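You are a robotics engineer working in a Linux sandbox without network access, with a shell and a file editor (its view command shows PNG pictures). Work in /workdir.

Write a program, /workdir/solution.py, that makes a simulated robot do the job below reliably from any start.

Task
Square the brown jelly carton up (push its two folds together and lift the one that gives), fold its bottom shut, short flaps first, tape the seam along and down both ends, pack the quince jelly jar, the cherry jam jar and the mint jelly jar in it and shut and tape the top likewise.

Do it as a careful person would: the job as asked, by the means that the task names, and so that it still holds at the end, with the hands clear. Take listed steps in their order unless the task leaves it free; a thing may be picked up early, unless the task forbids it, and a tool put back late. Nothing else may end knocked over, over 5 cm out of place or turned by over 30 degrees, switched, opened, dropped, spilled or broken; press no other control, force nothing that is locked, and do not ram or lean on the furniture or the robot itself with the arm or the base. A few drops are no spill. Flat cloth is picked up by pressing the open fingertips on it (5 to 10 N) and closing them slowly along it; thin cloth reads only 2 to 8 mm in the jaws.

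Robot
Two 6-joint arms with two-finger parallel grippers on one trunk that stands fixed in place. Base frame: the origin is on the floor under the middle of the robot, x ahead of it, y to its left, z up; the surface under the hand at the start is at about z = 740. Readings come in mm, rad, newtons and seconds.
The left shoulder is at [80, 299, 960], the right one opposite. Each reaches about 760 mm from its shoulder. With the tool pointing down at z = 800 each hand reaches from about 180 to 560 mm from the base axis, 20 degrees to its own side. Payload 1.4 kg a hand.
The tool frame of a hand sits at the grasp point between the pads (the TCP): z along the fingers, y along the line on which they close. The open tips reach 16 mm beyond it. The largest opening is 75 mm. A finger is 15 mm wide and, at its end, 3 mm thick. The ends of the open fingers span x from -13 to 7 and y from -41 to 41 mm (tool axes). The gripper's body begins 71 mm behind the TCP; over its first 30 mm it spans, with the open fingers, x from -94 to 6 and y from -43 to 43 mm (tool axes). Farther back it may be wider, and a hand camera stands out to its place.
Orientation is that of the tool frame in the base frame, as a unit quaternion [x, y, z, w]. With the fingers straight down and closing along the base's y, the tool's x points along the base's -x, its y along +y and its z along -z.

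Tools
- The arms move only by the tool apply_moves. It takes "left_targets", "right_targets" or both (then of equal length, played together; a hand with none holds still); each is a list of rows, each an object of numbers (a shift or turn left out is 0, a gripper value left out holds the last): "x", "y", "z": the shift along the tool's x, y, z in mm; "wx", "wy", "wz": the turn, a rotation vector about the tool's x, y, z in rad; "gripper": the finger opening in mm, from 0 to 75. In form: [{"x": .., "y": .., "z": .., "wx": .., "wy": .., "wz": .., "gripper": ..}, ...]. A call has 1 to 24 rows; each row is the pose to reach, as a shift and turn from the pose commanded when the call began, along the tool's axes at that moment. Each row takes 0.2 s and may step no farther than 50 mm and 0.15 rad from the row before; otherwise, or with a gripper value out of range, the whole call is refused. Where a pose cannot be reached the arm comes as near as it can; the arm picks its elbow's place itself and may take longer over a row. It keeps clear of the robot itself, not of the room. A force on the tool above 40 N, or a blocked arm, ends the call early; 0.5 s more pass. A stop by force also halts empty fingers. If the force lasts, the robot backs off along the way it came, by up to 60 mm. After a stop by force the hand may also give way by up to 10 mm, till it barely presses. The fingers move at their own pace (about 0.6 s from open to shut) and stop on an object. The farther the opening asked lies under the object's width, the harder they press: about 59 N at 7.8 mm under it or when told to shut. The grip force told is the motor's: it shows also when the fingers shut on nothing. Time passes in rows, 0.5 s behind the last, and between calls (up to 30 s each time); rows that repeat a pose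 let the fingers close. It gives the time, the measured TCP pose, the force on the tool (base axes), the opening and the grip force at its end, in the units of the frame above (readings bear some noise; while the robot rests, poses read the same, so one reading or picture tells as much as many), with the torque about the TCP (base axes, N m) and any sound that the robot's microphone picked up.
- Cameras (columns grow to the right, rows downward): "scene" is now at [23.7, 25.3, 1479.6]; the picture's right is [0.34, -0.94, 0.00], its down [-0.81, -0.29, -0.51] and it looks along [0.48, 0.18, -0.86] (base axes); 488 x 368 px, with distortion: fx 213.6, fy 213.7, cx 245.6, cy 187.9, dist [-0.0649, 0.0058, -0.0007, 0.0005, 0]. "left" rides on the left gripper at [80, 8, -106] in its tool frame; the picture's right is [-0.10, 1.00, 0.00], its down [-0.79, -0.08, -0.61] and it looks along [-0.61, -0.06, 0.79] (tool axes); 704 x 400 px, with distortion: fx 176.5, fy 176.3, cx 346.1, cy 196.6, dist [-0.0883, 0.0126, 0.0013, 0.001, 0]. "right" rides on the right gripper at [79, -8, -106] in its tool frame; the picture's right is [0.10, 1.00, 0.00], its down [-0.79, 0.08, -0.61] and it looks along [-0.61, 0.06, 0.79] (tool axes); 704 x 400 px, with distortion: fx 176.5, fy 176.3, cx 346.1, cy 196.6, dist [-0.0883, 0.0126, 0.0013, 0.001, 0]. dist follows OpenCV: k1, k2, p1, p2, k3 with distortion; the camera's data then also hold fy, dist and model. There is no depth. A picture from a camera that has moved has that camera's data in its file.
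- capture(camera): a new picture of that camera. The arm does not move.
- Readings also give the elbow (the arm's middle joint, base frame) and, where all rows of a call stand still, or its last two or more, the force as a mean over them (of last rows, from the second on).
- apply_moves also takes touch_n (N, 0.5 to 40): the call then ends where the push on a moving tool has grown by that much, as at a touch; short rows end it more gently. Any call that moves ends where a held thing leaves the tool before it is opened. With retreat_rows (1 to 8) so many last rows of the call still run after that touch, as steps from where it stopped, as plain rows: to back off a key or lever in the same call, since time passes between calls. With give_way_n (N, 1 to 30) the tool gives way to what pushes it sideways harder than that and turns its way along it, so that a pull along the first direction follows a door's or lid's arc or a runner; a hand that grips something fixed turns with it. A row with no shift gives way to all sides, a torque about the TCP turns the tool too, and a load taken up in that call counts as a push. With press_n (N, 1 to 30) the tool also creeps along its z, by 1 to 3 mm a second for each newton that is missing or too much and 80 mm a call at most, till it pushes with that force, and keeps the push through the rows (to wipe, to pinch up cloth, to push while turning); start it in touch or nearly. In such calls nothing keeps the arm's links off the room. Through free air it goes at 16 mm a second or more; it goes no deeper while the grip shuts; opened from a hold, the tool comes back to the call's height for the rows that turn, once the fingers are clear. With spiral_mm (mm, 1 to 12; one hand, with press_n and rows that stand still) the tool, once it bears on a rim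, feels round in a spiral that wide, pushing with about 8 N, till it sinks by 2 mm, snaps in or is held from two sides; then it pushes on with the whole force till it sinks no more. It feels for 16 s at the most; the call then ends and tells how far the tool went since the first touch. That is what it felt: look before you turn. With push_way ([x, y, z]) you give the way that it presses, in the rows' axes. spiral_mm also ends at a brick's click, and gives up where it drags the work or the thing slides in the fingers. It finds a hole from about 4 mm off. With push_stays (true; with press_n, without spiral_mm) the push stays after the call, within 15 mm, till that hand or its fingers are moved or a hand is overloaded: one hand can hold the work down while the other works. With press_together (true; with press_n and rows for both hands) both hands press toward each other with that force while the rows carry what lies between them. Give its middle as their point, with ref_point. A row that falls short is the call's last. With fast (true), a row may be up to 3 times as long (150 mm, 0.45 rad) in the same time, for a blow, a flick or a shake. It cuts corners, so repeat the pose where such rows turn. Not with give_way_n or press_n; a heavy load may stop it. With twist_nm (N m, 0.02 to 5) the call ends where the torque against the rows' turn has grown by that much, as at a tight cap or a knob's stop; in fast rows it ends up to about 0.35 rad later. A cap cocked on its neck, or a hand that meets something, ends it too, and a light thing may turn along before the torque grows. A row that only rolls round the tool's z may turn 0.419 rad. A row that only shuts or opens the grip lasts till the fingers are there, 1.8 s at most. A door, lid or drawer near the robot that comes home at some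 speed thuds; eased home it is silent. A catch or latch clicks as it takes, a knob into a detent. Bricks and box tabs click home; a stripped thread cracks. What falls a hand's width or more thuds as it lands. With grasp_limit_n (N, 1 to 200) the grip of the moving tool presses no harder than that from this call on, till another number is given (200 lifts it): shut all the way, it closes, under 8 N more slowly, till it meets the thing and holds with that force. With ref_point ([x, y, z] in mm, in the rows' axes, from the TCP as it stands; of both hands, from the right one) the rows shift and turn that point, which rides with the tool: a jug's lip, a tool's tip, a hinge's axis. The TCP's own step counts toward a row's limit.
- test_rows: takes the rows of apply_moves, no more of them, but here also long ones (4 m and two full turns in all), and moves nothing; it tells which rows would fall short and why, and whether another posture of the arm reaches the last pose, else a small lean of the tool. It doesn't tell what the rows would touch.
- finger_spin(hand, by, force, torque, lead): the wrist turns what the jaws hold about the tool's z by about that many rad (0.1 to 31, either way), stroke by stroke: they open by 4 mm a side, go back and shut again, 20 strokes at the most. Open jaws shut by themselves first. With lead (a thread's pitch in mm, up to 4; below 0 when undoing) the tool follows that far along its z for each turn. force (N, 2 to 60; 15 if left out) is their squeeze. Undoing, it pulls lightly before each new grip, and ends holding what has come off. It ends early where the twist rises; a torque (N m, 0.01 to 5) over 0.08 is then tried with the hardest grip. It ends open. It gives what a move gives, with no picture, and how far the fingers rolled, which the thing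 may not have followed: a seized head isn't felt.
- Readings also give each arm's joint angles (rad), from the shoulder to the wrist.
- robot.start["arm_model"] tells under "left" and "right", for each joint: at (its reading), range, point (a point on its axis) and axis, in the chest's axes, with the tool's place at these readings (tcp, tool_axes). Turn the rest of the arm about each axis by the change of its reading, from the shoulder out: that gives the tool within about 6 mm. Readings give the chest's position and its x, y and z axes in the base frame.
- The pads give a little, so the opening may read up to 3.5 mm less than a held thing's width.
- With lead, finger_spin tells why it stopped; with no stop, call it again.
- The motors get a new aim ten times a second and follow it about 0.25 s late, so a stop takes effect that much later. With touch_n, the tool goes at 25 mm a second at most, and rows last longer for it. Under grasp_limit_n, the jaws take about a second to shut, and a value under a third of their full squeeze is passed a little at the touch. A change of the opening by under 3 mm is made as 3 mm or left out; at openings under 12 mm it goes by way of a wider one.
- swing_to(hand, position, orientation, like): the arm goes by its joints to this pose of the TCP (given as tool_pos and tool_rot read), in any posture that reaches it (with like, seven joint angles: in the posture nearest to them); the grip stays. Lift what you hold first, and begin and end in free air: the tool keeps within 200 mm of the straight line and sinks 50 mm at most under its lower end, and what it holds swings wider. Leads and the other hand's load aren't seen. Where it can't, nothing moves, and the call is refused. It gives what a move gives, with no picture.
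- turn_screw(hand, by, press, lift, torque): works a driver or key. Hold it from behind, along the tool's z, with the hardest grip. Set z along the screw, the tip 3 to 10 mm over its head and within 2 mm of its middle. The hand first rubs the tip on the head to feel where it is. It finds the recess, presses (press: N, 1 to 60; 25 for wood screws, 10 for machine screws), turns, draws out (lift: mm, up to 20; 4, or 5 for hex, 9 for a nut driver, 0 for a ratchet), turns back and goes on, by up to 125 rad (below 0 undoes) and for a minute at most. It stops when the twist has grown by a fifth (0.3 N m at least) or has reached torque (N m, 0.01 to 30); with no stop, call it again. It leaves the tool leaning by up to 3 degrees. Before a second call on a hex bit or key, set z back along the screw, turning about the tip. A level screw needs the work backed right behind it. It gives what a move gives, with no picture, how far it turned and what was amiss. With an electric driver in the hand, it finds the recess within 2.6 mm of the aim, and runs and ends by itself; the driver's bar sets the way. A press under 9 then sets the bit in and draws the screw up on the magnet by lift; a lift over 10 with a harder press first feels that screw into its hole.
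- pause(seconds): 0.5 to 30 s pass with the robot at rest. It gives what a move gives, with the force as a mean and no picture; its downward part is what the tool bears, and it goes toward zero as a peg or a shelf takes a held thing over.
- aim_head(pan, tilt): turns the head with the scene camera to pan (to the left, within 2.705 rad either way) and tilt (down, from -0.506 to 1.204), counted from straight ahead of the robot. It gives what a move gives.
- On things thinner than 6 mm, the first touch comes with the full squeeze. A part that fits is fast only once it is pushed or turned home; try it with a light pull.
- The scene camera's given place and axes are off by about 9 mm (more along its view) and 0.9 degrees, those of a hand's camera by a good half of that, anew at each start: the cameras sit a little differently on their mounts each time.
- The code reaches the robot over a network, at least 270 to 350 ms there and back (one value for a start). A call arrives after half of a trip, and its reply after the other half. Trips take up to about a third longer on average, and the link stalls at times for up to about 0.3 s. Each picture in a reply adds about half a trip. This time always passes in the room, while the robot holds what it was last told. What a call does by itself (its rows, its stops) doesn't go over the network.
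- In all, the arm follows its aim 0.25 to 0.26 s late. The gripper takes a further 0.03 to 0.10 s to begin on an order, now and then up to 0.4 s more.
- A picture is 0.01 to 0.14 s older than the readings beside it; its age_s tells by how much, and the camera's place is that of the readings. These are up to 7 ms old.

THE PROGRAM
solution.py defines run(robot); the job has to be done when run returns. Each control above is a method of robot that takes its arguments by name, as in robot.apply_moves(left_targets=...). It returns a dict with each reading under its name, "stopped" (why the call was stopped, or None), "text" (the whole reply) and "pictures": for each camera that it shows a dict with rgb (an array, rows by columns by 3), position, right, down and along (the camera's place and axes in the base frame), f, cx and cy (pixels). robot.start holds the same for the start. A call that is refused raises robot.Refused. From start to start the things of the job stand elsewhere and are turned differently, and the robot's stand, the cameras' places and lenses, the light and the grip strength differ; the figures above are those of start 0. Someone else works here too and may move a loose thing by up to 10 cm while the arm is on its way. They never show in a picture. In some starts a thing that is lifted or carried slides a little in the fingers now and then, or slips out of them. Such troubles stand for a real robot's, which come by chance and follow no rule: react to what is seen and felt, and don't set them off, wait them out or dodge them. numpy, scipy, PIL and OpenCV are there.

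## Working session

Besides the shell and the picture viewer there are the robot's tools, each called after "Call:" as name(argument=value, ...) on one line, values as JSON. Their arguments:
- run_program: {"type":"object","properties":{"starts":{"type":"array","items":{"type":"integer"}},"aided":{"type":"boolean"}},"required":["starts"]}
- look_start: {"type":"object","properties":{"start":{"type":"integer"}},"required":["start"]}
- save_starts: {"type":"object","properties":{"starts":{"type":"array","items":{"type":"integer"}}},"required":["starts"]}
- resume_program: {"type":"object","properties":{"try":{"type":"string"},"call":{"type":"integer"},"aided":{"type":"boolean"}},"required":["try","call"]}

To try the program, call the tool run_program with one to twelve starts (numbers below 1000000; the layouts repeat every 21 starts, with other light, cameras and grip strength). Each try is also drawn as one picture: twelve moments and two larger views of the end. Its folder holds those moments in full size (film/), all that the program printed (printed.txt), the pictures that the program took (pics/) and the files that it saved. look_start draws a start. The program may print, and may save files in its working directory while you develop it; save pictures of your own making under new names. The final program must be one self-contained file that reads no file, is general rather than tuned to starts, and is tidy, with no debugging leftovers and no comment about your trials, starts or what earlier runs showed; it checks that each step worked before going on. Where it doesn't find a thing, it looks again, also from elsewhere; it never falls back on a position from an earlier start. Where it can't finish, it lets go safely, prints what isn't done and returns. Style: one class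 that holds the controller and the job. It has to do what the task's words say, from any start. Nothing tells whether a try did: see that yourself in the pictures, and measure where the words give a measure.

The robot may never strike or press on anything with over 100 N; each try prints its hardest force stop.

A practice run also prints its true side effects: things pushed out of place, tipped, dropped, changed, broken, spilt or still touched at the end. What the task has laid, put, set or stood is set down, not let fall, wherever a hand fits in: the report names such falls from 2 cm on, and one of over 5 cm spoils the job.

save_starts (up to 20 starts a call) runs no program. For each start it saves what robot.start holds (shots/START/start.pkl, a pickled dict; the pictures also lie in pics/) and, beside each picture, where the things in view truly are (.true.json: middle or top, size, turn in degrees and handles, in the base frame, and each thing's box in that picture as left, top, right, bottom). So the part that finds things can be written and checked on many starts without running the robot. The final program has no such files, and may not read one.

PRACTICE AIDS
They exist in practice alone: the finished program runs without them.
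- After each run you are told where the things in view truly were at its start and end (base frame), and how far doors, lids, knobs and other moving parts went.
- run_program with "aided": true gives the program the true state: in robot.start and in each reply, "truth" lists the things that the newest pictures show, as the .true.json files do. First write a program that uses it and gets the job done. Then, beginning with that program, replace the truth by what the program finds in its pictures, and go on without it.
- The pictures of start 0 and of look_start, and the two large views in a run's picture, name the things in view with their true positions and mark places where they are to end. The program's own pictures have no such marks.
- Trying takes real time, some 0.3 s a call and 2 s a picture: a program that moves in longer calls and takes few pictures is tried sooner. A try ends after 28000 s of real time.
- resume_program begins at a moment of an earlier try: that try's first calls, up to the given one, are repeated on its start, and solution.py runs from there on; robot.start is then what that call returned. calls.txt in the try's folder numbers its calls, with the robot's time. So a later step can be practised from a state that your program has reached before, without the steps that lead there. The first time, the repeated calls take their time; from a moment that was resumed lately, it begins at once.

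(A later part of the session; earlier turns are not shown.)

```bash
cd /workdir; for d in $(ls -d runs/064*); do echo $d; cut -c1-200 $d/log.txt | head -40; done
```

```text
runs/064_start0
== 0 find the carton call 0 t=0 cpu=1
  #6 measure scene 0.61 lying [ 573.1  154.8 -171.2    1.9] | true [562.1 149.1 737.4] -170.6 open 2 tilt 5 
  #8 measure scene 0.90 lying [575.6 156.4   8.8   2.6] | true [562.1 149.1 737.4] 9.4 open 2 tilt 5 
== 1 calibrate call 8 t=8 cpu=1
  #9 measure scene 0.96 lying [575.4 156.6   8.7   3.3] | true [562.1 149.1 737.4] 9.4 open 2 tilt 5 
  #34 measure scene 0.99 lying [575.2 156.6   8.7   3.9] | true [562.1 149.1 737.4] 9.4 open 2 tilt 5 
  #36 measure scene 0.99 lying [569.7 152.7   8.8   2.7] | true [562.1 149.1 737.4] 9.4 open 2 tilt 5 
  #65 measure scene 0.99 lying [569.7 152.8   8.8   2.7] | true [562.1 149.1 737.4] 9.4 open 2 tilt 5 
== 2 find the jars and the tape gun call 66 t=122 cpu=4
  #76 jars quin[374.5 408.8] cher[265.8 199.5] mint[481.2 -94.5] | quin[372 409 776] cher[264 201 776] mint[477 -93 776] blue[ 539 -306  769]y10
  #77 gun [ 545.8 -305.4  769. ] 11 0.9999999999999999 | quin[372 409 776] cher[264 201 776] mint[477 -93 776] blue[ 539 -306  769]y10
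  site [0. 0. 0.]
== 3 find a place for the tape gun call 77 t=129 cpu=5
== 4 make room call 77 t=129 cpu=5
  #78 measure scene 0.99 lying [565.8 147.8   8.4   2.3] | true [562.1 149.1 737.4] 9.4 open 2 tilt 5 
  #83 jars quin[374.5 408.8] cher[265.6 199.5] mint[481.2 -95.5] | quin[372 409 776] cher[264 201 776] mint[477 -93 776] blue[ 539 -306  769]y10
  #86 pick left [268.2 200.5 785. ] z [0.0, -0.0, -1.0] | quin[372 409 776] cher[264 201 776] mint[477 -93 776] blue[ 539 -306  769]y10
    width 53.0
  #92 release left [260. 480. 785.] width 53.0
  #100 pick left [375.  408.2 785. ] z [0.0, 0.0, -1.0] | quin[372 409 776] cher[256 480 776] mint[477 -93 776] blue[ 539 -306  769]y10
    width 53.3
  #106 release left [380. 480. 785.] width 53.0
  #114 pick right [479.2 -89.5 785. ] z [0.0, -0.0, -1.0] | quin[381 483 776] cher[256 480 776] mint[477 -93 776] blue[ 539 -306  769]y10
    width 53.0
  #120 release right [ 260. -420.  785.] width 53.0
  #127 measure scene 0.97 lying [565.9 147.7   8.3   2.3] | true [561.8 146.7 747.3] 8.1 open 2 tilt 1 
  #133 measure scene 0.97 lying [445.3 -18.5   5.4   2.4] | true [358.8 -26.9 806.3] 19.8 open 90 tilt 25 
  #138 jars quin[381.4 481.4] cher[258.6 479.1] mint[ 261.4 -420.2] | quin[381 483 776] cher[256 480 776] mint[ 259 -419  776] blue[ 539 -306  769]y10
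  #140 measure scene 0.96 lying [445.3 -18.1   5.5   2.4] | true [441.3 -18.5 747.5] 5.2 open 2 tilt 0 
  #146 measure scene 0.99 lying [445.1 -16.6   4.8   2.4] | 
  #151 jars quin[381.2 481.4] cher[258.4 478.9] mint[ 261.1 -420.4] | quin[381 483 776] cher[256 480 776] mint[ 259 -419  776] blue[ 539 -306  769]y10
  #153 measure scene 0.98 lying [445.1 -16.5   4.9   2.4] | true [441.1 -16.6 747.5] 4.5 open 2 tilt 0 
  #159 measure scene 0.98 lying [445.  -15.1   4.2   2.5] | true [402.9 -34.6 798.9] -14.1 open 90 tilt 25 
  #164 jars quin[381.2 481.3] cher[258.8 479.2] mint[ 261.  -420.8] | quin[381 483 776] cher[256 480 776] mint[ 259 -419  776] blue[ 539 -306  769]y10
  #166 measure scene 0.97 lying [445.1 -15.1   4.2   2.5] | true [441.  -15.4 747.5] 3.8 open 2 tilt 0 
  #172 measure scene 0.98 lying [444.6 -14.1   3.9   2.5] | true [402.8 -32.9 798.7] -14.1 open 90 tilt 25 
  #177 jars quin[378.2 480. ] cher[258.8 478.9] mint[ 261.2 -420.2] | quin[381 483 776] cher[256 480 776] mint[ 259 -419  776] blue[ 539 -306  769]y10
  #179 measure scene 0.95 lying [444.7 -13.9   4.    2.5] | true [440.8 -14.2 747.5] 3.5 open 2 tilt 0 
  #185 measure scene 0.99 lying [441.1  -9.2   2.    2.5] | true [379.4 -11.  802. ] 1.7 open 90 tilt 25 
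  #190 jars quin[381.4 481. ] cher[258.9 479. ] mint[ 261.  -420.6] | quin[381 483 776] cher[256 480 776] mint[ 259 -419  776] blue[ 539 -306  769]y10
runs/064_start11
== 0 find the carton call 0 t=0 cpu=1
  #6 measure scene 0.97 lying [ 512.2 -257.7 -152.5    1.9] | true [ 502.6 -254.   757.6] -152.2 open 2 tilt 7 
== 1 calibrate call 7 t=7 cpu=1
  #8 measure scene 0.97 lying [ 512.3 -257.7 -152.6    1.8] | true [ 502.6 -254.   757.6] -152.2 open 2 tilt 7 
  #33 measure scene 0.98 lying [ 512.4 -257.9 -152.5    1.7] | true [ 503.1 -254.1  746.5] -152.4 open 2 tilt 1 
  #35 measure scene 0.98 lying [ 497.9 -250.7 -151.8    1.6] | true [ 503.1 -254.1  746.5] -152.4 open 2 tilt 1 
  #60 measure scene 0.98 lying [ 497.9 -250.8 -151.9    1.5] | true [ 503.2 -254.2  746.7] -152.4 open 2 tilt 1 
== 2 find the jars and the tape gun call 61 t=109 cpu=4
  #75 jars quin[502.6   2.2] cher[680.  -11.6] mint[394.2 -92. ] | quin[514  -2 776] cher[689 -18 776] mint[401 -95 776] blue[ 306 -527  769]y-35
  #76 gun [ 306.1 -521.4  769. ] -35 1.0 | quin[514  -2 776] cher[689 -18 776] mint[401 -95 776] blue[ 306 -527  769]y-35
  site [0. 0. 0.]
== 3 find a place for the tape gun call 76 t=125 cpu=5
== 4 make room call 76 t=125 cpu=5
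  #77 measure scene 0.97 lying [ 500.1 -248.7 -151.8    1.5] | true [ 502.6 -254.   757.6] -152.2 open 2 tilt 7 
  #86 jars quin[504.8   0.2] cher[681.  -12.4] mint[395. -92.] | quin[514  -2 776] cher[689 -18 776] mint[401 -95 776] blue[ 306 -527  769]y-35
  #89 pick right [388.  -96.5 792. ] z [0.49, 0.3, -0.82] | quin[514  -2 776] cher[689 -18 776] mint[401 -95 776] blue[ 306 -527  769]y-35
    width 49.9
  #96 release right [ 240. -620.  792.] width 49.9
  #104 pick right [497.2  -4.8 792. ] z [0.48, 0.32, -0.82] | quin[514  -2 776] cher[689 -18 776] mint[ 226 -618  776]
    width 49.9
  #111 release right [ 300. -700.  792.] width 49.9
TROUBLE #118 the jar is not where it was ['slide:1276', 'clear_jars:1220', 'shift_jar:1188', 'take_jar:1170']
  #121 measure scene 0.98 lying [ 500.1 -248.7 -151.8    1.4] | true [ 503.  -254.3  746.5] -152.5 open 2 tilt 1 
  #151 jars quin[ 294.2 -637.6] cher[682.  -11.8] mint[ 228.9 -617. ] | quin[ 283 -701  776] cher[689 -18 776] mint[ 226 -618  776] blue[ 306 -527  769]y-35
TROUBLE #155 the jar is not where it was ['slide:1276', 'clear_jars:1220', 'shift_jar:1188', 'take_jar:1170']
  #158 measure scene 0.98 lying [ 500.  -248.6 -151.8    1.4] | true [ 503.1 -254.2  745.6] -152.3 open 2 tilt 1 
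  #187 jars quin[652.1  16.2] cher[682.  -11.9] mint[ 228.5 -616.4] | quin[ 283 -701  776] cher[689 -18 776] mint[ 226 -618  776] blue[ 306 -527  769]y-35
TROUBLE #189 the jar is not where it was ['slide:1276', 'clear_jars:1220', 'shift_jar:1188', 'take_jar:1170']
  #192 measure scene 0.98 lying [ 500.  -248.8 -151.7    1.4] | true [ 503.1 -254.1  745.7] -152.3 open 2 tilt 2 
TROUBLE #222 a jar is not to be seen ['slide:1275', 'find_jars:1767', 'find_jars:1131']
== END call 223 t=409
runs/064_start6
== 0 find the carton call 0 t=0 cpu=0
  #6 measure scene 0.98 lying [ 479.7  -42.6 -104.     2. ] | true [460.1 -47.5 748.2] -103.9 open 2 tilt 0 
== 1 calibrate call 7 t=8 cpu=1
  #8 measure scene 0.98 lying [ 479.8  -42.8 -104.     2. ] | true [460.1 -47.5 748.2] -103.9 open 2 tilt 0 
  #35 measure scene 0.98 lying [ 479.7  -42.8 -104.     2. ] | true [460.  -47.6 746.5] -103.9 open 2 tilt 2 
  #37 measure scene 0.96 lying [ 470.2  -49.2 -103.7    1.9] | true [460.1 -47.5 746.5] -103.9 open 2 tilt 1 
  #64 measure scene 0.97 lying [ 470.2  -49.1 -103.7    1.8] | true [460.1 -47.5 746.5] -103.9 open 2 tilt 1 
== 2 find the jars and the tape gun call 65 t=120 cpu=4
  #75 jars quin[519.8 241.5] cher[632.1 -10.4] mint[ 336.4 -270. ] | quin[517 249 776] cher[635  -6 776] mint[ 336 -267  776] blue[ 539 -406  769]y10
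  #76 gun [ 541.4 -408.6  769. ] 11 1.0 | quin[517 249 776] cher[635  -6 776] mint[ 336 -267  776] blue[ 539 -406  769]y10
  site [0. 0. 0.]
== 3 find a place for the tape gun call 76 t=128 cpu=5
== 4 make room call 76 t=128 cpu=5
  #77 measure scene 0.96 lying [ 463.1  -52.6 -104.3    1.8] | 
  #82 jars quin[519.9 239.5] cher[633.  -10.4] mint[ 336.4 -270. ] | quin[517 249 776] cher[635  -6 776] mint[ 336 -267  776] blue[ 539 -406  769]y10
  #85 pick right [ 335.1 -271.   785. ] z [0.0, 0.0, -1.0] | quin[517 249 776] cher[635  -6 776] mint[ 336 -267  776] blue[ 539 -406  769]y10
    width 53.2
  #91 release right [ 260. -420.  785.] width 53.2
  #99 pick left [520.6 241.6 785. ] z [-0.0, 0.0, -1.0] | quin[517 249 776] cher[635  -6 776] mint[ 263 -419  776] blue[ 539 -406  769]y10
TROUBLE #103 the grip missed ['slide:1276', 'clear_jars:1220', 'shift_jar:1188', 'take_jar:1172', 'pick:1772', 'pick:923']
  #107 measure scene 0.97 lying [ 463.1  -52.6 -104.3    1.7] | true [460.  -47.4 746.4] -103.9 open 2 tilt 2 
  #116 jars quin[534.6 251.4] cher[633.8 -10. ] mint[ 262.8 -421.8] | quin[594 213 767]t90 cher[635  -6 776] mint[ 263 -419  776] blue[ 539 -406  769]y10
TROUBLE #120 the jar is not where it was ['slide:1276', 'clear_jars:1220', 'shift_jar:1188', 'take_jar:1170']
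  #123 measure scene 0.97 lying [ 463.   -52.6 -104.3    1.7] | true [460.1 -47.5 746.5] -103.9 open 2 tilt 1 
TROUBLE #154 a jar is not to be seen ['slide:1275', 'find_jars:1767', 'find_jars:1131']
  #156 measure scene 0.97 lying [ 463.1  -52.6 -104.3    1.7] | 
  #170 jars quin[ 274.5 -357.5] cher[631.9 -10.4] mint[ 262.9 -422.1] | quin[594 213 767]t90 cher[635  -6 776] mint[ 263 -419  776] blue[ 539 -406  769]y10
TROUBLE #174 the jar is not where it was ['slide:1276', 'clear_jars:1220', 'shift_jar:1188', 'take_jar:1170']
== END call 176 t=290
```

```bash
cd /workdir && ls && wc -l src/*.py dev/hook.py && cat src/a_geometry.py
```

```text
__pycache__
build.sh
dev
lg.sh
mk.sh
pics
runs
shots
solution.py
src
start0
t
tmp
tools_mont.py
v.py
  278 src/a_geometry.py
  341 src/b_vision.py
   77 src/c_ways.py
  452 src/d_job.py
  555 src/e_steps.py
  126 dev/hook.py
 1829 total
"""Square up a flat carton, shut and tape its bottom, pack three jars in it, shut and tape its top.

Lengths are in mm, forces in N; joint angles are in rad and all other angles in degrees. The arms are soft, so
forces are made by commanding beyond the contact. Arms and cameras are calibrated on the carton's outline.
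"""
from collections import namedtuple
from itertools import product
from types import SimpleNamespace

import cv2
import numpy as np
from scipy.optimize import linear_sum_assignment
from scipy.sparse.csgraph import dijkstra
from scipy.spatial.transform import Rotation

EX, EY, UP = np.eye(3)
NONE = np.zeros(3)
TABLE = 740.0
HANDS = ('left', 'right')
SIDE = {'left': 1, 'right': -1}
OTHER = {'left': 'right', 'right': 'left'}


# ---------------------------------------------------------------- geometry

def vec(*parts):
    return np.array(parts, float)


def dot(a, b):
    return (a * b).sum(-1)


def norm(v):
    return np.sqrt(dot(v, v))


def unit(v):
    return v / np.maximum(norm(v), 1e-9)[..., None]


def cross(a, b):
    return a[..., [1, 2, 0]] * b[..., [2, 0, 1]] - a[..., [2, 0, 1]] * b[..., [1, 2, 0]]


def sin(deg):
    return np.sin(np.radians(deg))


def cos(deg):
    return np.cos(np.radians(deg))


def wrap(deg, period=360):
    return (deg + period / 2) % period - period / 2


def heading(deg):
    return np.stack([cos(deg), sin(deg), 0 * deg], -1)


def bearing(v):
    return np.degrees(np.arctan2(v[..., 1], v[..., 0]))


def level(p, z):
    """The point at height z above or below p."""
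    return vec(p[0], p[1], z)


def lean(toward, deg):
    """A downward direction that leans toward a level one."""
    return toward * sin(deg) - UP * cos(deg)


def rodrigues(rad):
    return Rotation.from_rotvec(rad).as_matrix()


def turn(axis, deg):
    return rodrigues(axis * np.radians(deg))


def rotvec(R):
    return Rotation.from_matrix(R).as_rotvec()


def frame(z, y):
    """Tool axes with the fingers along z, closing as nearly along y as can be."""
    y = unit(y - z * dot(y, z))
    return np.column_stack([cross(y, z), y, z])


def angle_between(R, S):
    return np.arccos(np.clip(((R * S).sum((-1, -2)) - 1) / 2, -1, 1))


def carried(R, local):
    return (R @ local[..., None])[..., 0]


# ---------------------------------------------------------------- arms

LOWER = vec(-2.583, -1.536, 0.035, -1.536, 0.035, -2.059)
UPPER = vec(3.019, 2.059, 3.054, 1.536, 3.107, 2.059)
UPPER_ARM, FOREARM, CRANK, WRIST = 264.0, np.hypot(245, 60), np.arctan2(60, 245), 74.0
STIFFNESS = vec(80, 80, 80, 10, 10, 10)                     # N m / rad, of the motors
GIVE = np.radians([0.06, 0.05, 0.045, 0.2, 0.3, 0.15])      # rad / N m, unseen by the motors
PLAY = np.radians([0, 0, 0, 0.15, 0.15, 0.15])
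LINK_MASS = (1.4, 1.0, 0.45, 0.4, 0.7)
FOOT = {hand: vec(60, 300 * SIDE[hand], 900) for hand in HANDS}
TIP = vec(0, 0, 15)

# A pose of the TCP, the opening, and the force that the hand is to exert at a point given in its own axes.
Way = namedtuple('Way', 'p R grip force point', defaults=(None, NONE, TIP))


def chain(hand, q):
    """TCP, tool axes, and a point on and the direction of each joint's axis."""
    s = SIDE[hand]
    out = heading(np.degrees(-s * q[..., 0]))
    across = cross(UP, out)

    def along(pitch):
        return np.sin(pitch)[..., None] * out + np.cos(pitch)[..., None] * UP

    shoulder = FOOT[hand] + 60.1 * UP + 20 * out
    elbow = shoulder + UPPER_ARM * along(q[..., 1])
    knuckle = elbow + FOREARM * along(q[..., 1] + q[..., 2] - CRANK)
    link = along(q[..., 1:4].sum(-1))
    wrist = knuckle + WRIST * link
    yaw, roll = s * (q[..., 4:5] - np.pi / 2), -s * q[..., 5:6]
    z = link * np.cos(yaw) + across * np.sin(yaw)
    x0 = cross(across, link)
    x = x0 * np.cos(roll) + cross(z, x0) * np.sin(roll)
    points = np.stack([FOOT[hand] + 0 * out, shoulder, elbow, knuckle, wrist, wrist], -2)
    axes = np.stack([0 * out - s * UP, across, across, across, -s * x0, -s * z], -2)
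    return wrist + 166.2 * z + 44.2 * x, np.stack([x, cross(z, x), z], -1), points, axes


def solve(hand, p, R):
    """Joint angles for a TCP pose, and their least margin to a limit (negative when out of reach)."""
    s, x, z = SIDE[hand], R[..., 0], R[..., 2]
    wrist = p - 166.2 * z - 44.2 * x - FOOT[hand] - 60.1 * UP
    out = heading(bearing(wrist))
    across = cross(UP, out)
    pitch = np.arctan2(dot(z, out), z[..., 2]) % (2 * np.pi)
    a, b = dot(wrist, out) - 20 - WRIST * np.sin(pitch), wrist[..., 2] - WRIST * np.cos(pitch)
    bend = np.arccos(np.clip((a * a + b * b - UPPER_ARM ** 2 - FOREARM ** 2) / (2 * UPPER_ARM * FOREARM), -1, 1))
    lift = np.arctan2(a, b) - np.arctan2(FOREARM * np.sin(bend), UPPER_ARM + FOREARM * np.cos(bend))
    x0 = np.cos(pitch)[..., None] * out - np.sin(pitch)[..., None] * UP
    q = np.stack([-s * np.radians(bearing(wrist)), lift, bend + CRANK, pitch - lift - bend - CRANK,
                  np.pi / 2 + s * np.arcsin(np.clip(dot(z, across), -1, 1)),
                  -s * np.arctan2(dot(x, cross(z, x0)), dot(x, x0))], -1)
    stretch = (UPPER_ARM + FOREARM - np.hypot(a, b)) / 100
    return q, np.minimum(np.minimum(q - LOWER, UPPER - q).min(-1), np.where(stretch < 0, stretch, bend))


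def torques(hand, q, loads, own_weight=False):
    """Joint torques of forces on the hand, given as (point in tool axes, force)."""
    p, R, points, axes = chain(hand, q)
    pulls = [(6, p + carried(R, point), force) for point, force in loads]
    if own_weight:
        middles = [(points[..., k, :] + points[..., k + 1, :]) / 2 for k in range(1, 5)]
        middles.append(points[..., 5, :] + 70 * R[..., 2])
        pulls += [(k + 2, at, -9.81 * mass * UP) for k, (at, mass) in enumerate(zip(middles, LINK_MASS))]
    return sum((np.arange(6) < n) * dot(axes, cross(at[..., None, :] - points, force[..., None, :]))
               for n, at, force in pulls) / 1000


def sag(hand, q, loads):
    torque = torques(hand, q, loads, own_weight=True)
    return GIVE * torque + PLAY * np.tanh(torque / 0.05)


def true_chain(hand, errors, q, loads=()):
    """Like chain, for the real arm: errors holds its joint offsets and its foot's shift and turn."""
    p, R, points, axes = chain(hand, q + errors[:6] + sag(hand, q, loads))
    tilt, foot = rodrigues(errors[9:12]), FOOT[hand]
    shift = foot + errors[6:9]
    return (p - foot) @ tilt.T + shift, tilt @ R, (points - foot) @ tilt.T + shift, axes @ tilt.T


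def true_solve(hand, errors, p, R, loads=()):
    """The joint readings at which the real arm has this pose, and their margin."""
    tilt, foot = rodrigues(errors[9:12]), FOOT[hand]
    q, margin = solve(hand, (p - foot - errors[6:9]) @ tilt + foot, tilt.T @ R)
    read = q - errors[:6] - sag(hand, q, loads)
    return read, np.minimum(np.minimum(read - LOWER, UPPER - read).min(-1), margin + 0.05 * (margin > 0))


def arm_balls(links, opening, held=()):
    """Centres and radii of balls that cover the hand, what it holds and the arm."""
    p, R, points, _ = links
    gap = opening / 2
    local = [(-3, s * gap, 7, 10) for s in (1, -1)] + [(-13, s * gap, -16, 20) for s in (1, -1)]
    local += [(-28, s * gap * 0.6, -44, 34) for s in (1, -1)] + [(-12, s * (gap * 0.8 + 6), -62, 22) for s in (1, -1)]
    local += [(-44, 0, -88, 60), (-44, 0, -130, 45), (40, 0, -104, 16), (80, 0, -106, 24), *held]
    local = np.array(local, float)
    joints = [(4, 4, 0, 50), (3, 3, 0, 55), (2, 3, 0.66, 50), (2, 3, 0.33, 55), (2, 2, 0, 65), (1, 2, 0.66, 50),
              (1, 2, 0.33, 50), (1, 1, 0, 60)]
    limbs = np.stack([(1 - k) * points[..., a, :] + k * points[..., b, :] for a, b, k, _ in joints], -2)
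    centres = np.concatenate([p[..., None, :] + carried(R[..., None, :, :], local[:, :3]), limbs], -2)
    return centres, np.r_[local[:, 3], [joint[3] for joint in joints]]


# ---------------------------------------------------------------- the carton

HALF_LENGTH, HALF_WIDTH = 111.5, 76.5       # to the walls' middles
LONG_HINGE, SHORT_HINGE, FLAP = 50.5, 46.75, 76.0
# Its own axes (along the long walls, toward the upper flaps, across) in each stance, and its middle's height.
STANCES = {'lying': (np.eye(3), None), 'stilted': (turn(EX, 90), TABLE + 126.3),
           'upright': (turn(EX, 90), TABLE + 52.2), 'on end': (turn(EY, 90), TABLE + 113)}
# Its state: x, y, heading, angle between the walls, four lower and four upper flaps (long, short, long, short).
WALL_ANGLE, LOWER_FLAPS, UPPER_FLAPS = 3, slice(4, 8), slice(8, 12)


def carton_middle(stance, state):
    return level(state, STANCES[stance][1] or TABLE + 3 + 75 * sin(state[WALL_ANGLE]))


def carton_panels(stance, state):
    """Four walls, four lower and four upper flaps, each as a corner and two edges of its middle surface."""
    slant = vec(cos(state[WALL_ANGLE]), 0, sin(state[WALL_ANGLE]))
    edges = np.array([220 * EX, 150 * slant, -220 * EX, -150 * slant])
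    corners = np.cumsum(edges, 0) - edges - 110 * EX - 75 * slant
    run, hinge = unit(edges), np.tile([LONG_HINGE, SHORT_HINGE], 2)[:, None] * EY
    inward = cross(run, EY)
    panels = [np.stack([corners - 1.5 * inward - hinge, edges, 2 * hinge], 1)]
    for s, angle in ((-1, state[LOWER_FLAPS, None]), (1, state[UPPER_FLAPS, None])):
        way, outer = s * EY * cos(angle) + inward * sin(angle), s * EY * sin(angle) - inward * cos(angle)
        root = corners + s * hinge + 2 * run + 1.5 * (outer - s * EY * sin(angle))
        panels.append(np.stack([root, edges - 4 * run, FLAP * way], 1))
    panels = np.concatenate(panels) @ (turn(UP, state[2]) @ STANCES[stance][0]).T
    panels[:, 0] += carton_middle(stance, state)
    return panels


def panel_corners(panels):
    return panels[:, None, 0] + vec([0, 0], [1, 0], [1, 1], [0, 1]) @ panels[:, 1:]


def hits(panels, eye, rays):
    """How far along each ray, in its own lengths, each panel lies."""
    corner, a, b = panels.transpose(1, 0, 2)
    normal = cross(a, b)
    with np.errstate(all='ignore'):
        t = dot(corner - eye, normal) / (rays @ normal.T)
        u, v = ((dot(eye - corner, e) + t * (rays @ e.T)) / dot(e, e) for e in (a, b))
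    return np.where((t > 0) & (u >= 0) & (u <= 1) & (v >= 0) & (v <= 1), t, np.inf)


def panel_distance(panels, points):
    offset = points[..., None, :] - panels[:, 0]
    for edge in (panels[:, 1], panels[:, 2]):
        offset = offset - np.clip(dot(offset, edge) / dot(edge, edge), 0, 1)[..., None] * edge
    return norm(offset).min(-1)


# Points round every panel: its number, the place on it, and the outward direction, both in its two edges.
RIM = np.array([(k, *place, *outward) for k in range(12) for side in (0, 1)
                for count, flip in ((15 if k % 2 else 22, 1), (9, -1)) for t in (np.arange(count) + 0.5) / count
                for place, outward in [((t, side)[::flip], (0, 2 * side - 1)[::flip])]])


# ---------------------------------------------------------------- jars and tape gun

JAR_TOP, LID_RADIUS, JAR_WEIGHT = TABLE + 72, 25.5, 2.5
# The gun's own axes: x from the handle to the head, y toward the roll, z along the roll's axle.
GUN_HEIGHT, GUN_WEIGHT = TABLE + 29, 4.7
HANDLE, HUB, ROLLER, GUN_BALANCE = vec(-90, -17.5, 0), vec(35, 9, 24), vec(141.5, -50.5, 0), vec(14, 3, 0)
GUN_BALLS = vec(*[(35 + 26 * cos(a), 9 + 26 * sin(a), 0, 30) for a in range(0, 360, 60)], (100, -25, 0, 30),
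                (135, -45, 0, 28), (-25, 8, 0, 28), *[(x, -17.5, 0, 20) for x in (-50, -80, -110, -138)])


def lying_axes(yaw, side=1):
    """Axes of the gun as it lies on either side."""
    return turn(UP, yaw) * [1, side, side]
```

```bash
cd /workdir && cat src/b_vision.py
```

```text
# ---------------------------------------------------------------- pictures

def make_view(picture):
    """A picture's camera, and its colours as log ratios that are zero on the grey table."""
    rgb = cv2.GaussianBlur(picture['rgb'].astype(np.float32), (0, 0), 0.6) + 2
    red, green, blue = np.log(rgb).transpose(2, 0, 1)
    warm, lime, light = red - blue, green - (red + blue) / 2, rgb.mean(2)
    grey = (light > 60) & (rgb.max(2) < 245) & (np.abs(warm) < 0.4)
    cast = np.percentile(warm[grey], 25) if grey.any() else 0
    table = grey & (warm <= cast + 0.05)
    tint, shade = (np.median(lime[table]), np.median(light[table])) if table.any() else (0, 128)
    axes = np.column_stack([picture['right'], picture['down'], picture['along']])
    return SimpleNamespace(
        eye=np.array(picture['position'], float), axes=Rotation.from_matrix(axes).as_matrix(),
        focal=vec(picture['f'], picture.get('fy', picture['f'])), centre=vec(picture['cx'], picture['cy']),
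        dist=np.array(picture['dist'], float), light=np.log(light), table_light=float(np.log(shade)),
        warm=(warm - cast).astype(np.float32), lime=(lime - tint).astype(np.float32),
        brown=(rgb[..., 0] * np.exp(-cast) - rgb[..., 2]).astype(np.float32))


def distort(view, x):
    k1, k2, p1, p2, k3 = view.dist
    r2, a, b = dot(x, x)[..., None], x[..., :1], x[..., 1:]
    skew = np.concatenate([2 * p1 * a * b + p2 * (r2 + 2 * a * a), p1 * (r2 + 2 * b * b) + 2 * p2 * a * b], -1)
    return x * (1 + r2 * (k1 + r2 * (k2 + r2 * k3))) + skew


def project(view, points):
    local = (points - view.eye) @ view.axes
    depth = np.maximum(local[..., 2], 1e-3 + norm(local[..., :2]) / 3.5)
    return distort(view, local[..., :2] / depth[..., None]) * view.focal + view.centre


def in_picture(view, pixels, border=3):
    return ((pixels > border) & (pixels < np.array(view.light.shape[::-1]) - 1 - border)).all(-1)


def sample(image, pixels):
    grid = np.asarray(pixels, np.float32).reshape(-1, pixels.shape[-2], 2)
    return cv2.remap(image, grid, None, cv2.INTER_LINEAR, borderMode=cv2.BORDER_REPLICATE).reshape(pixels.shape[:-1])


def in_sight(view, points, border=3):
    """Whether the points are in the picture and not behind the robot."""
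    centres, radii = view.balls
    rays, offsets = unit(points - view.eye), centres - view.eye
    depth = rays @ offsets.T
    hidden = (dot(offsets, offsets) - depth ** 2 < radii ** 2) & (depth > 0)
    hidden &= depth - radii < norm(points - view.eye)[..., None]
    return in_picture(view, project(view, points), border) & ~hidden.any(-1)


def plan_view(middle, half, cell, z):
    """A square grid of points at height z."""
    steps = np.arange(-half, half + cell / 2, cell)
    return level(middle, z) + steps[:, None, None] * EX + steps[None, :, None] * EY


def peak(profiles):
    """The place of each row's maximum, between its samples, and its height."""
    rows, k = np.arange(len(profiles)), np.clip(profiles.argmax(1), 1, profiles.shape[1] - 2)
    before, at, after = (profiles[rows, k + d] for d in (-1, 0, 1))
    return k + np.clip((before - after) / np.minimum(2 * (before - 2 * at + after), -1e-6), -1, 1), profiles.max(1)


def rim_points(panels, rim, lift):
    chosen = panels[rim[:, 0].astype(int)]
    normal = unit(cross(chosen[:, 1], chosen[:, 2]))
    return chosen[:, 0] + (rim[:, None, 1:3] @ chosen[:, 1:])[:, 0] + lift[:, None] * normal


def rim_edges(view, panels, rim):
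    """Where rim points appear: lift to the face that shows, point, outward direction in space and in the picture."""
    chosen = panels[rim[:, 0].astype(int)]
    normal = unit(cross(chosen[:, 1], chosen[:, 2]))
    outward = unit((rim[:, None, 3:5] @ chosen[:, 1:])[:, 0])
    tangent = cross(normal, outward)
    beside = unit(cross(rim_points(panels, rim, np.zeros(len(rim))) - view.eye, tangent))
    beside *= np.sign(dot(beside, outward))[:, None]
    lift = 1.5 * np.sign(dot(beside, normal))
    points = rim_points(panels, rim, lift)
    pixels = project(view, points)
    across = unit(project(view, points + tangent) - pixels)[:, ::-1] * [1, -1]
    return lift, points, beside, across * np.sign(dot(project(view, points + beside) - pixels, across))[:, None]


def match_outline(view, panels, reach):
    """The carton's outline points, and how many pixels farther out its brown ends near each (nan: nowhere)."""
    lift, points, beside, across = rim_edges(view, panels, RIM)
    keep = in_sight(view, points, 6)
    for gap in (1.2, 9):
        keep &= np.isinf(hits(panels, view.eye, points + gap * beside - view.eye).min(1))
    rim, lift, points, across = RIM[keep], lift[keep], points[keep], across[keep]
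    if not len(rim):
        return rim, lift, points, across, np.zeros(0)
    steps = np.arange(-reach - 3, reach + 3.1, 0.5)
    line = project(view, points)[:, None] + steps[:, None] * across[:, None]
    warm, light, brown = (sample(image, line) for image in (view.warm, view.light, view.brown))
    ends = (warm[:, :-12] > 0.42) & (warm[:, 12:] < 0.28) & (light[:, 12:] > np.log(45))
    place, height = peak(np.where(ends, brown[:, 4:-8] - brown[:, 8:-4], 0))
    return rim, lift, points, across, np.where(height > 6, steps[6] + place / 2, np.nan)


def brown_mask(view):
    return (view.warm > 0.42) & (view.lime < 0.17) & (view.lime > -0.12) & (view.light > np.log(25))


def silhouette(view, panels):
    mask = np.zeros(view.light.shape, np.uint8)
    for quad in np.round(project(view, panel_corners(panels)) * 8).astype(np.int32):
        cv2.fillConvexPoly(mask, quad, 1, shift=3)
    return mask


def centroid(mask):
    moments = cv2.moments(mask, True)
    return vec(moments['m10'], moments['m01']) / max(moments['m00'], 1)


def carton_blob(view):
    """The largest brown patch over the working area."""
    mask = cv2.morphologyEx(brown_mask(view).astype(np.uint8), cv2.MORPH_CLOSE, np.ones((3, 3), np.uint8))
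    count, labels = cv2.connectedComponents(cv2.morphologyEx(mask, cv2.MORPH_OPEN, np.ones((5, 5), np.uint8)))
    area = plan_view(vec(450, 0), 600, 10, TABLE + 30)[35:86]
    votes = np.bincount(np.round(sample(labels.astype(np.float32), project(view, area))).astype(int).ravel(),
                        minlength=count + 1)
    blob = (labels == 1 + votes[1:].argmax()).astype(np.uint8)
    outlines = cv2.findContours(blob, cv2.RETR_EXTERNAL, cv2.CHAIN_APPROX_SIMPLE)[0]
    return cv2.drawContours(blob, outlines, -1, 1, -1)


def overlay(view, blob, stance, state):
    """The state shifted so that its silhouette is centred on the blob, and how well the two then overlap."""
    state, target = state.copy(), centroid(blob)
    for _ in range(3):
        mask = silhouette(view, carton_panels(stance, state))
        middle = carton_middle(stance, state)
        slope = (project(view, middle + np.eye(3)[:2]) - project(view, middle)).T
        shift = np.linalg.solve(slope, target - centroid(mask))
        if norm(shift) < 3:
            break
        state[:2] += np.clip(shift, -250, 250)
    return np.count_nonzero(mask & blob) / max(np.count_nonzero(mask | blob), 1), state


def slot_depth(view, state):
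    """How dark the slots between the flaps are where a flat carton in this state has them on top."""
    along, across = heading(state[2]), heading(state[2] + 90)
    slots = level(state, TABLE + 11) - 35 * along + np.r_[-118:-58:5, 63:123:5][:, None, None] * across
    light = sample(view.light, project(view, slots + np.arange(-15, 16, 1.5)[:, None] * along))
    return np.median(np.median(light, 1) - light[:, 6:-6].min(1))


def flap_angle(view, stance, state, flap, least, most):
    """The angle of an upper flap at which its free edges best lie on edges that no other panel accounts for."""
    rim = RIM[(RIM[:, 0] == 8 + flap) & (RIM[:, 2] > 0.2)]
    angles, state, scores = np.arange(least, most + 1, 2.0), state.copy(), []
    others = np.delete(carton_panels(stance, state), 8 + flap, 0)
    for state[8 + flap] in angles:
        _, points, beside, across = rim_edges(view, carton_panels(stance, state), rim)
        inner, outer = (hits(others, view.eye, points + gap * beside - view.eye) for gap in (-6, 6))
        behind = [np.where(np.isfinite(depths.min(1)), depths.argmin(1), -1) for depths in (inner, outer)]
        shown = in_sight(view, points) & (inner.min(1) > 0.99)
        line = project(view, points)[:, None] + vec(-1, 1)[:, None] * across[:, None]
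        light, warm = sample(view.light, line), sample(view.warm, line)
        contrast = np.tanh((np.abs(np.diff(light)) + np.abs(np.diff(warm)))[:, 0] / 0.3) - 0.25
        scores.append((contrast * (behind[0] == behind[1]) - (warm[:, 0] < 0.2))[shown].sum())
    return angles[np.argmax(scores)]


def climb(score, start, steps):
    """A local maximum of score and its height, found by steps that are halved again and again."""
    best, top = start, score(start)
    for size in np.repeat([1, 1 / 2, 1 / 4, 1 / 8], [12, 4, 4, 4]):
        trials = best + size * np.r_[np.diag(steps), -np.diag(steps)]
        scores = [score(trial) for trial in trials]
        if max(scores) > top:
            best, top = trials[np.argmax(scores)], max(scores)
    return best, top


def ramp(value, low, high):
    return np.clip((value - low) / (high - low), 0, 1).astype(np.float32)


def look_up(view, image, points):
    """The image at points in space, zero where they are out of sight."""
    return sample(image, project(view, points)) * in_sight(view, points)


def edge_strength(view, inside, outside):
    pixels = project(view, np.stack([inside, outside], -2))
    return np.mean(sum(np.diff(sample(image, pixels)) ** 2 for image in (view.light, view.warm, view.lime)) ** 0.4)


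def find_jars(view, middle, half):
    """Standing jars near a place, by their gold or glaring lids, the clearest first."""
    gold = ramp(view.lime - 0.15 * view.warm, 0.03, 0.07) * ramp(view.warm - 1.3 * view.lime, 0, 0.1)
    lid = np.maximum(gold, ramp(view.light - view.table_light, 0.3, 0.45))
    grid, disc = plan_view(middle, half, 4, JAR_TOP), norm(plan_view(NONE, 24, 4, 0)) < 23
    filled = cv2.filter2D(sample(lid, project(view, grid)), -1, disc / disc.sum())
    places, filled = grid[filled > 0.6], filled[filled > 0.6]
    if not len(places):
        return []
    away = bearing(places - view.eye)[:, None]
    spokes = heading(away + np.arange(-110, 111, 10))
    scores = (filled - sample(lid, project(view, places[:, None] + 37 * spokes)).mean(1)) * in_sight(view, places)
    jars = []
    while scores.max() > 0.45:
        k = scores.argmax()
        gap = 0.6 * norm(places[k] - view.eye) / view.focal[0]
        inside, outside = (LID_RADIUS - gap) * spokes[k], (LID_RADIUS + gap) * spokes[k]
        at = level(climb(lambda xy: edge_strength(view, level(xy, JAR_TOP) + inside, level(xy, JAR_TOP) + outside),
                         places[k, :2], vec(1, 1))[0], JAR_TOP)
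        body = project(view, at - 26 * heading(away[k] + np.arange(-45, 46, 15)) - np.r_[22:66:6][:, None, None] * UP)
        jars.append(SimpleNamespace(at=at, score=scores[k], green=np.percentile(sample(view.lime, body), 70),
                                    orange=np.percentile(sample(view.brown, body), 70)))
        scores[norm(places - places[k]) < 48] = 0
    return jars


def find_gun(view, middle, half):
    """The lying tape gun near a place, by its blue handle and hub and its roll; one find for each side that fits."""
    blue, orange = ramp(-view.warm, 0.1, 0.25), ramp(view.warm, 0.3, 0.45)
    patch = plan_view(NONE, 80, 5, 0).reshape(-1, 3)
    bar, hub, ring = patch[np.abs(patch[:, 1]) <= 35], patch[norm(patch) < 35], patch[np.abs(norm(patch) - 44) < 7]
    weight = np.clip(np.minimum(1.4 - np.abs(bar[:, 1]) / 18, 5 - np.abs(bar[:, 0]) / 14), -0.5, 1)
    weight /= weight.clip(0).sum()

    def score(pose, side):
        R = lying_axes(pose[2], side)
        handle = level(pose, GUN_HEIGHT)
        top = level(handle + R @ (HUB - HANDLE), GUN_HEIGHT + HUB[2])
        return (look_up(view, blue, handle + bar @ R.T) @ weight + 0.6 * look_up(view, blue, top + hub).mean()
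                + 0.4 * look_up(view, orange - blue, top + ring).mean()) / 2

    grid = plan_view(middle, half, 6, GUN_HEIGHT)
    mask = (sample(blue, project(view, grid)) > 0.5) & in_picture(view, project(view, grid))
    _, labels, stats, _ = cv2.connectedComponentsWithStats(mask.astype(np.uint8))
    spots = [grid[labels == k].mean(0)[:2] for k in np.argsort(-stats[:, 4])[:6] if k and stats[k, 4] > 20]
    guesses = [np.r_[spot, yaw] for spot in spots for yaw in range(0, 360, 15)]
    guns = []
    for side in (1, -1) if guesses else ():
        guess = max(guesses, key=lambda pose: score(pose, side))
        pose, height = climb(lambda pose: score(pose, side), guess, vec(6, 6, 3))
        axes = lying_axes(pose[2], side)
        guns.append(SimpleNamespace(at=level(pose, GUN_HEIGHT) - axes @ HANDLE, axes=axes, score=height))
    return [gun for gun in guns if gun.score > 0.5]


def hub_shift(view, at, axes):
    """How far the held gun's hub is from where it should be, along the gun's axes."""
    spokes = heading(np.arange(0, 360, 10)) @ axes.T
    hub = at + axes @ HUB
    spokes = spokes[in_picture(view, project(view, hub + 40 * spokes), 8)]

    def score(shift, gap):
        inner, outer = (sample(view.warm, project(view, hub + axes @ shift + (36 + g) * spokes)) for g in (-gap, gap))
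        return np.mean(np.tanh(outer / 0.3) - np.tanh(inner / 0.3))

    shift = NONE
    for gap in (9, 4, 1.5):
        shift, fit = climb(lambda shift: score(shift, gap), shift, np.full(3, gap / 3))
    return shift if fit > 0.8 else np.full(3, np.inf)


def taped(view, middle, along, across, span):
    """The share of a stretch on the carton's face that differs in colour from the card on both sides of it."""
    points = middle + np.linspace(*span, 12)[:, None, None] * along + vec(-44, -8, 8, 44)[:, None] * across
    points = points[in_sight(view, points).all(1)]
    if len(points) < 6:
        return np.nan
    colours = np.stack([sample(image, project(view, points)) for image in (view.light, view.warm, view.lime)], -1)
    return np.mean(dot(colours[:, 1] - colours[:, 0], colours[:, 2] - colours[:, 3]) > 0.07 ** 2)


def bare_table(view, grid):
    """Which points of a plan view show the grey table."""
    pixels = project(view, grid)
    warm, lime, light = (sample(cv2.GaussianBlur(image, (0, 0), 1), pixels)
                         for image in (view.warm, view.lime, view.light - view.table_light))
    return (np.abs(warm) < 0.1) & (np.abs(lime) < 0.05) & (light > -0.6) & (light < 0.4) & in_sight(view, grid)


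# ---------------------------------------------------------------- calibration

# One estimate holds each arm's errors with its camera's, those of the scene camera, and the carton's state.
PARTS = {'left': np.arange(18), 'right': 18 + np.arange(18), 'scene': 36 + np.arange(6)}
CARTON = 42 + np.arange(12)
ARM_SPREAD = np.repeat([0.035, 5, 0.02, 5, 0.008], [6, 3, 3, 3, 3])
SPREAD = np.r_[ARM_SPREAD, ARM_SPREAD, 5, 5, 9, 0.01, 0.01, 0.01, np.zeros(12)]
JITTER = np.repeat([1.2, 0.005], 3)     # of a hand's camera from one picture to the next


def place_camera(view, estimate, jitter=np.zeros(6)):
    errors = estimate[PARTS[view.name]]
    p, R = view.told if view.name == 'scene' else true_chain(view.name, errors, view.q, view.loads)[:2]
    view.eye = p + R @ (view.mount[0] + errors[-6:-3] + jitter[:3])
    view.axes = R @ rodrigues(errors[-3:] + jitter[3:]) @ view.mount[1]


def refine(view, stance, estimate, covariance):
    """Updates the estimate from the carton's outline. Also gives the share of the outline that then fits."""
    size = len(estimate)
    start = np.r_[estimate, np.zeros(6)]
    prior = np.diag(np.r_[np.zeros(size), (JITTER * (0.15 if view.name == 'scene' else 1)) ** 2])
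    prior[:size, :size] = covariance
    spread = np.sqrt(np.diag(prior))
    active = [k for k in np.r_[PARTS[view.name], CARTON, size:size + 6] if spread[k] > 0]

    def panels_at(x):
        place_camera(view, x, x[size:])
        return carton_panels(stance, x[CARTON])

    def seen_at(x):
        points = rim_points(panels_at(x), rim, lift)
        return dot(project(view, points), across)

    x, reach = start, 28
    for _ in range(7):
        rim, lift, _, across, offset = match_outline(view, panels_at(x), reach)
        found = np.isfinite(offset)
        if found.sum() < 20:
            return estimate, covariance, 0
        slopes, now = np.zeros((len(rim), size + 6)), seen_at(x)
        for k in active:
            slopes[:, k] = (seen_at(x + 0.01 * spread[k] * (np.arange(size + 6) == k)) - now) / (0.01 * spread[k])
        slopes, miss = slopes[found], offset[found]
        wanted, expected = miss + slopes @ (x - start), slopes @ prior @ slopes.T
        reach = min(reach, 2 + 3 * np.sqrt(np.median(np.diag(expected))))
        for scale in (reach / 2, reach / 4, reach / 6):
            noise = 0.4 ** 2 * max(1, found.sum() / 30) * (1 + (miss / max(scale, 0.6)) ** 2) * max(1, scale / 2)
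            gain = np.linalg.solve(expected + np.diag(noise), slopes @ prior).T
            x = start + gain @ wanted
            miss = wanted - slopes @ (x - start)
        reach = max(3, round(reach * 0.6))
    panels_at(x)
    after = (prior - gain @ slopes @ prior)[:size, :size]
    return x[:size], (after + after.T) / 2, np.count_nonzero(np.abs(miss) < 1.2) / len(rim)
```

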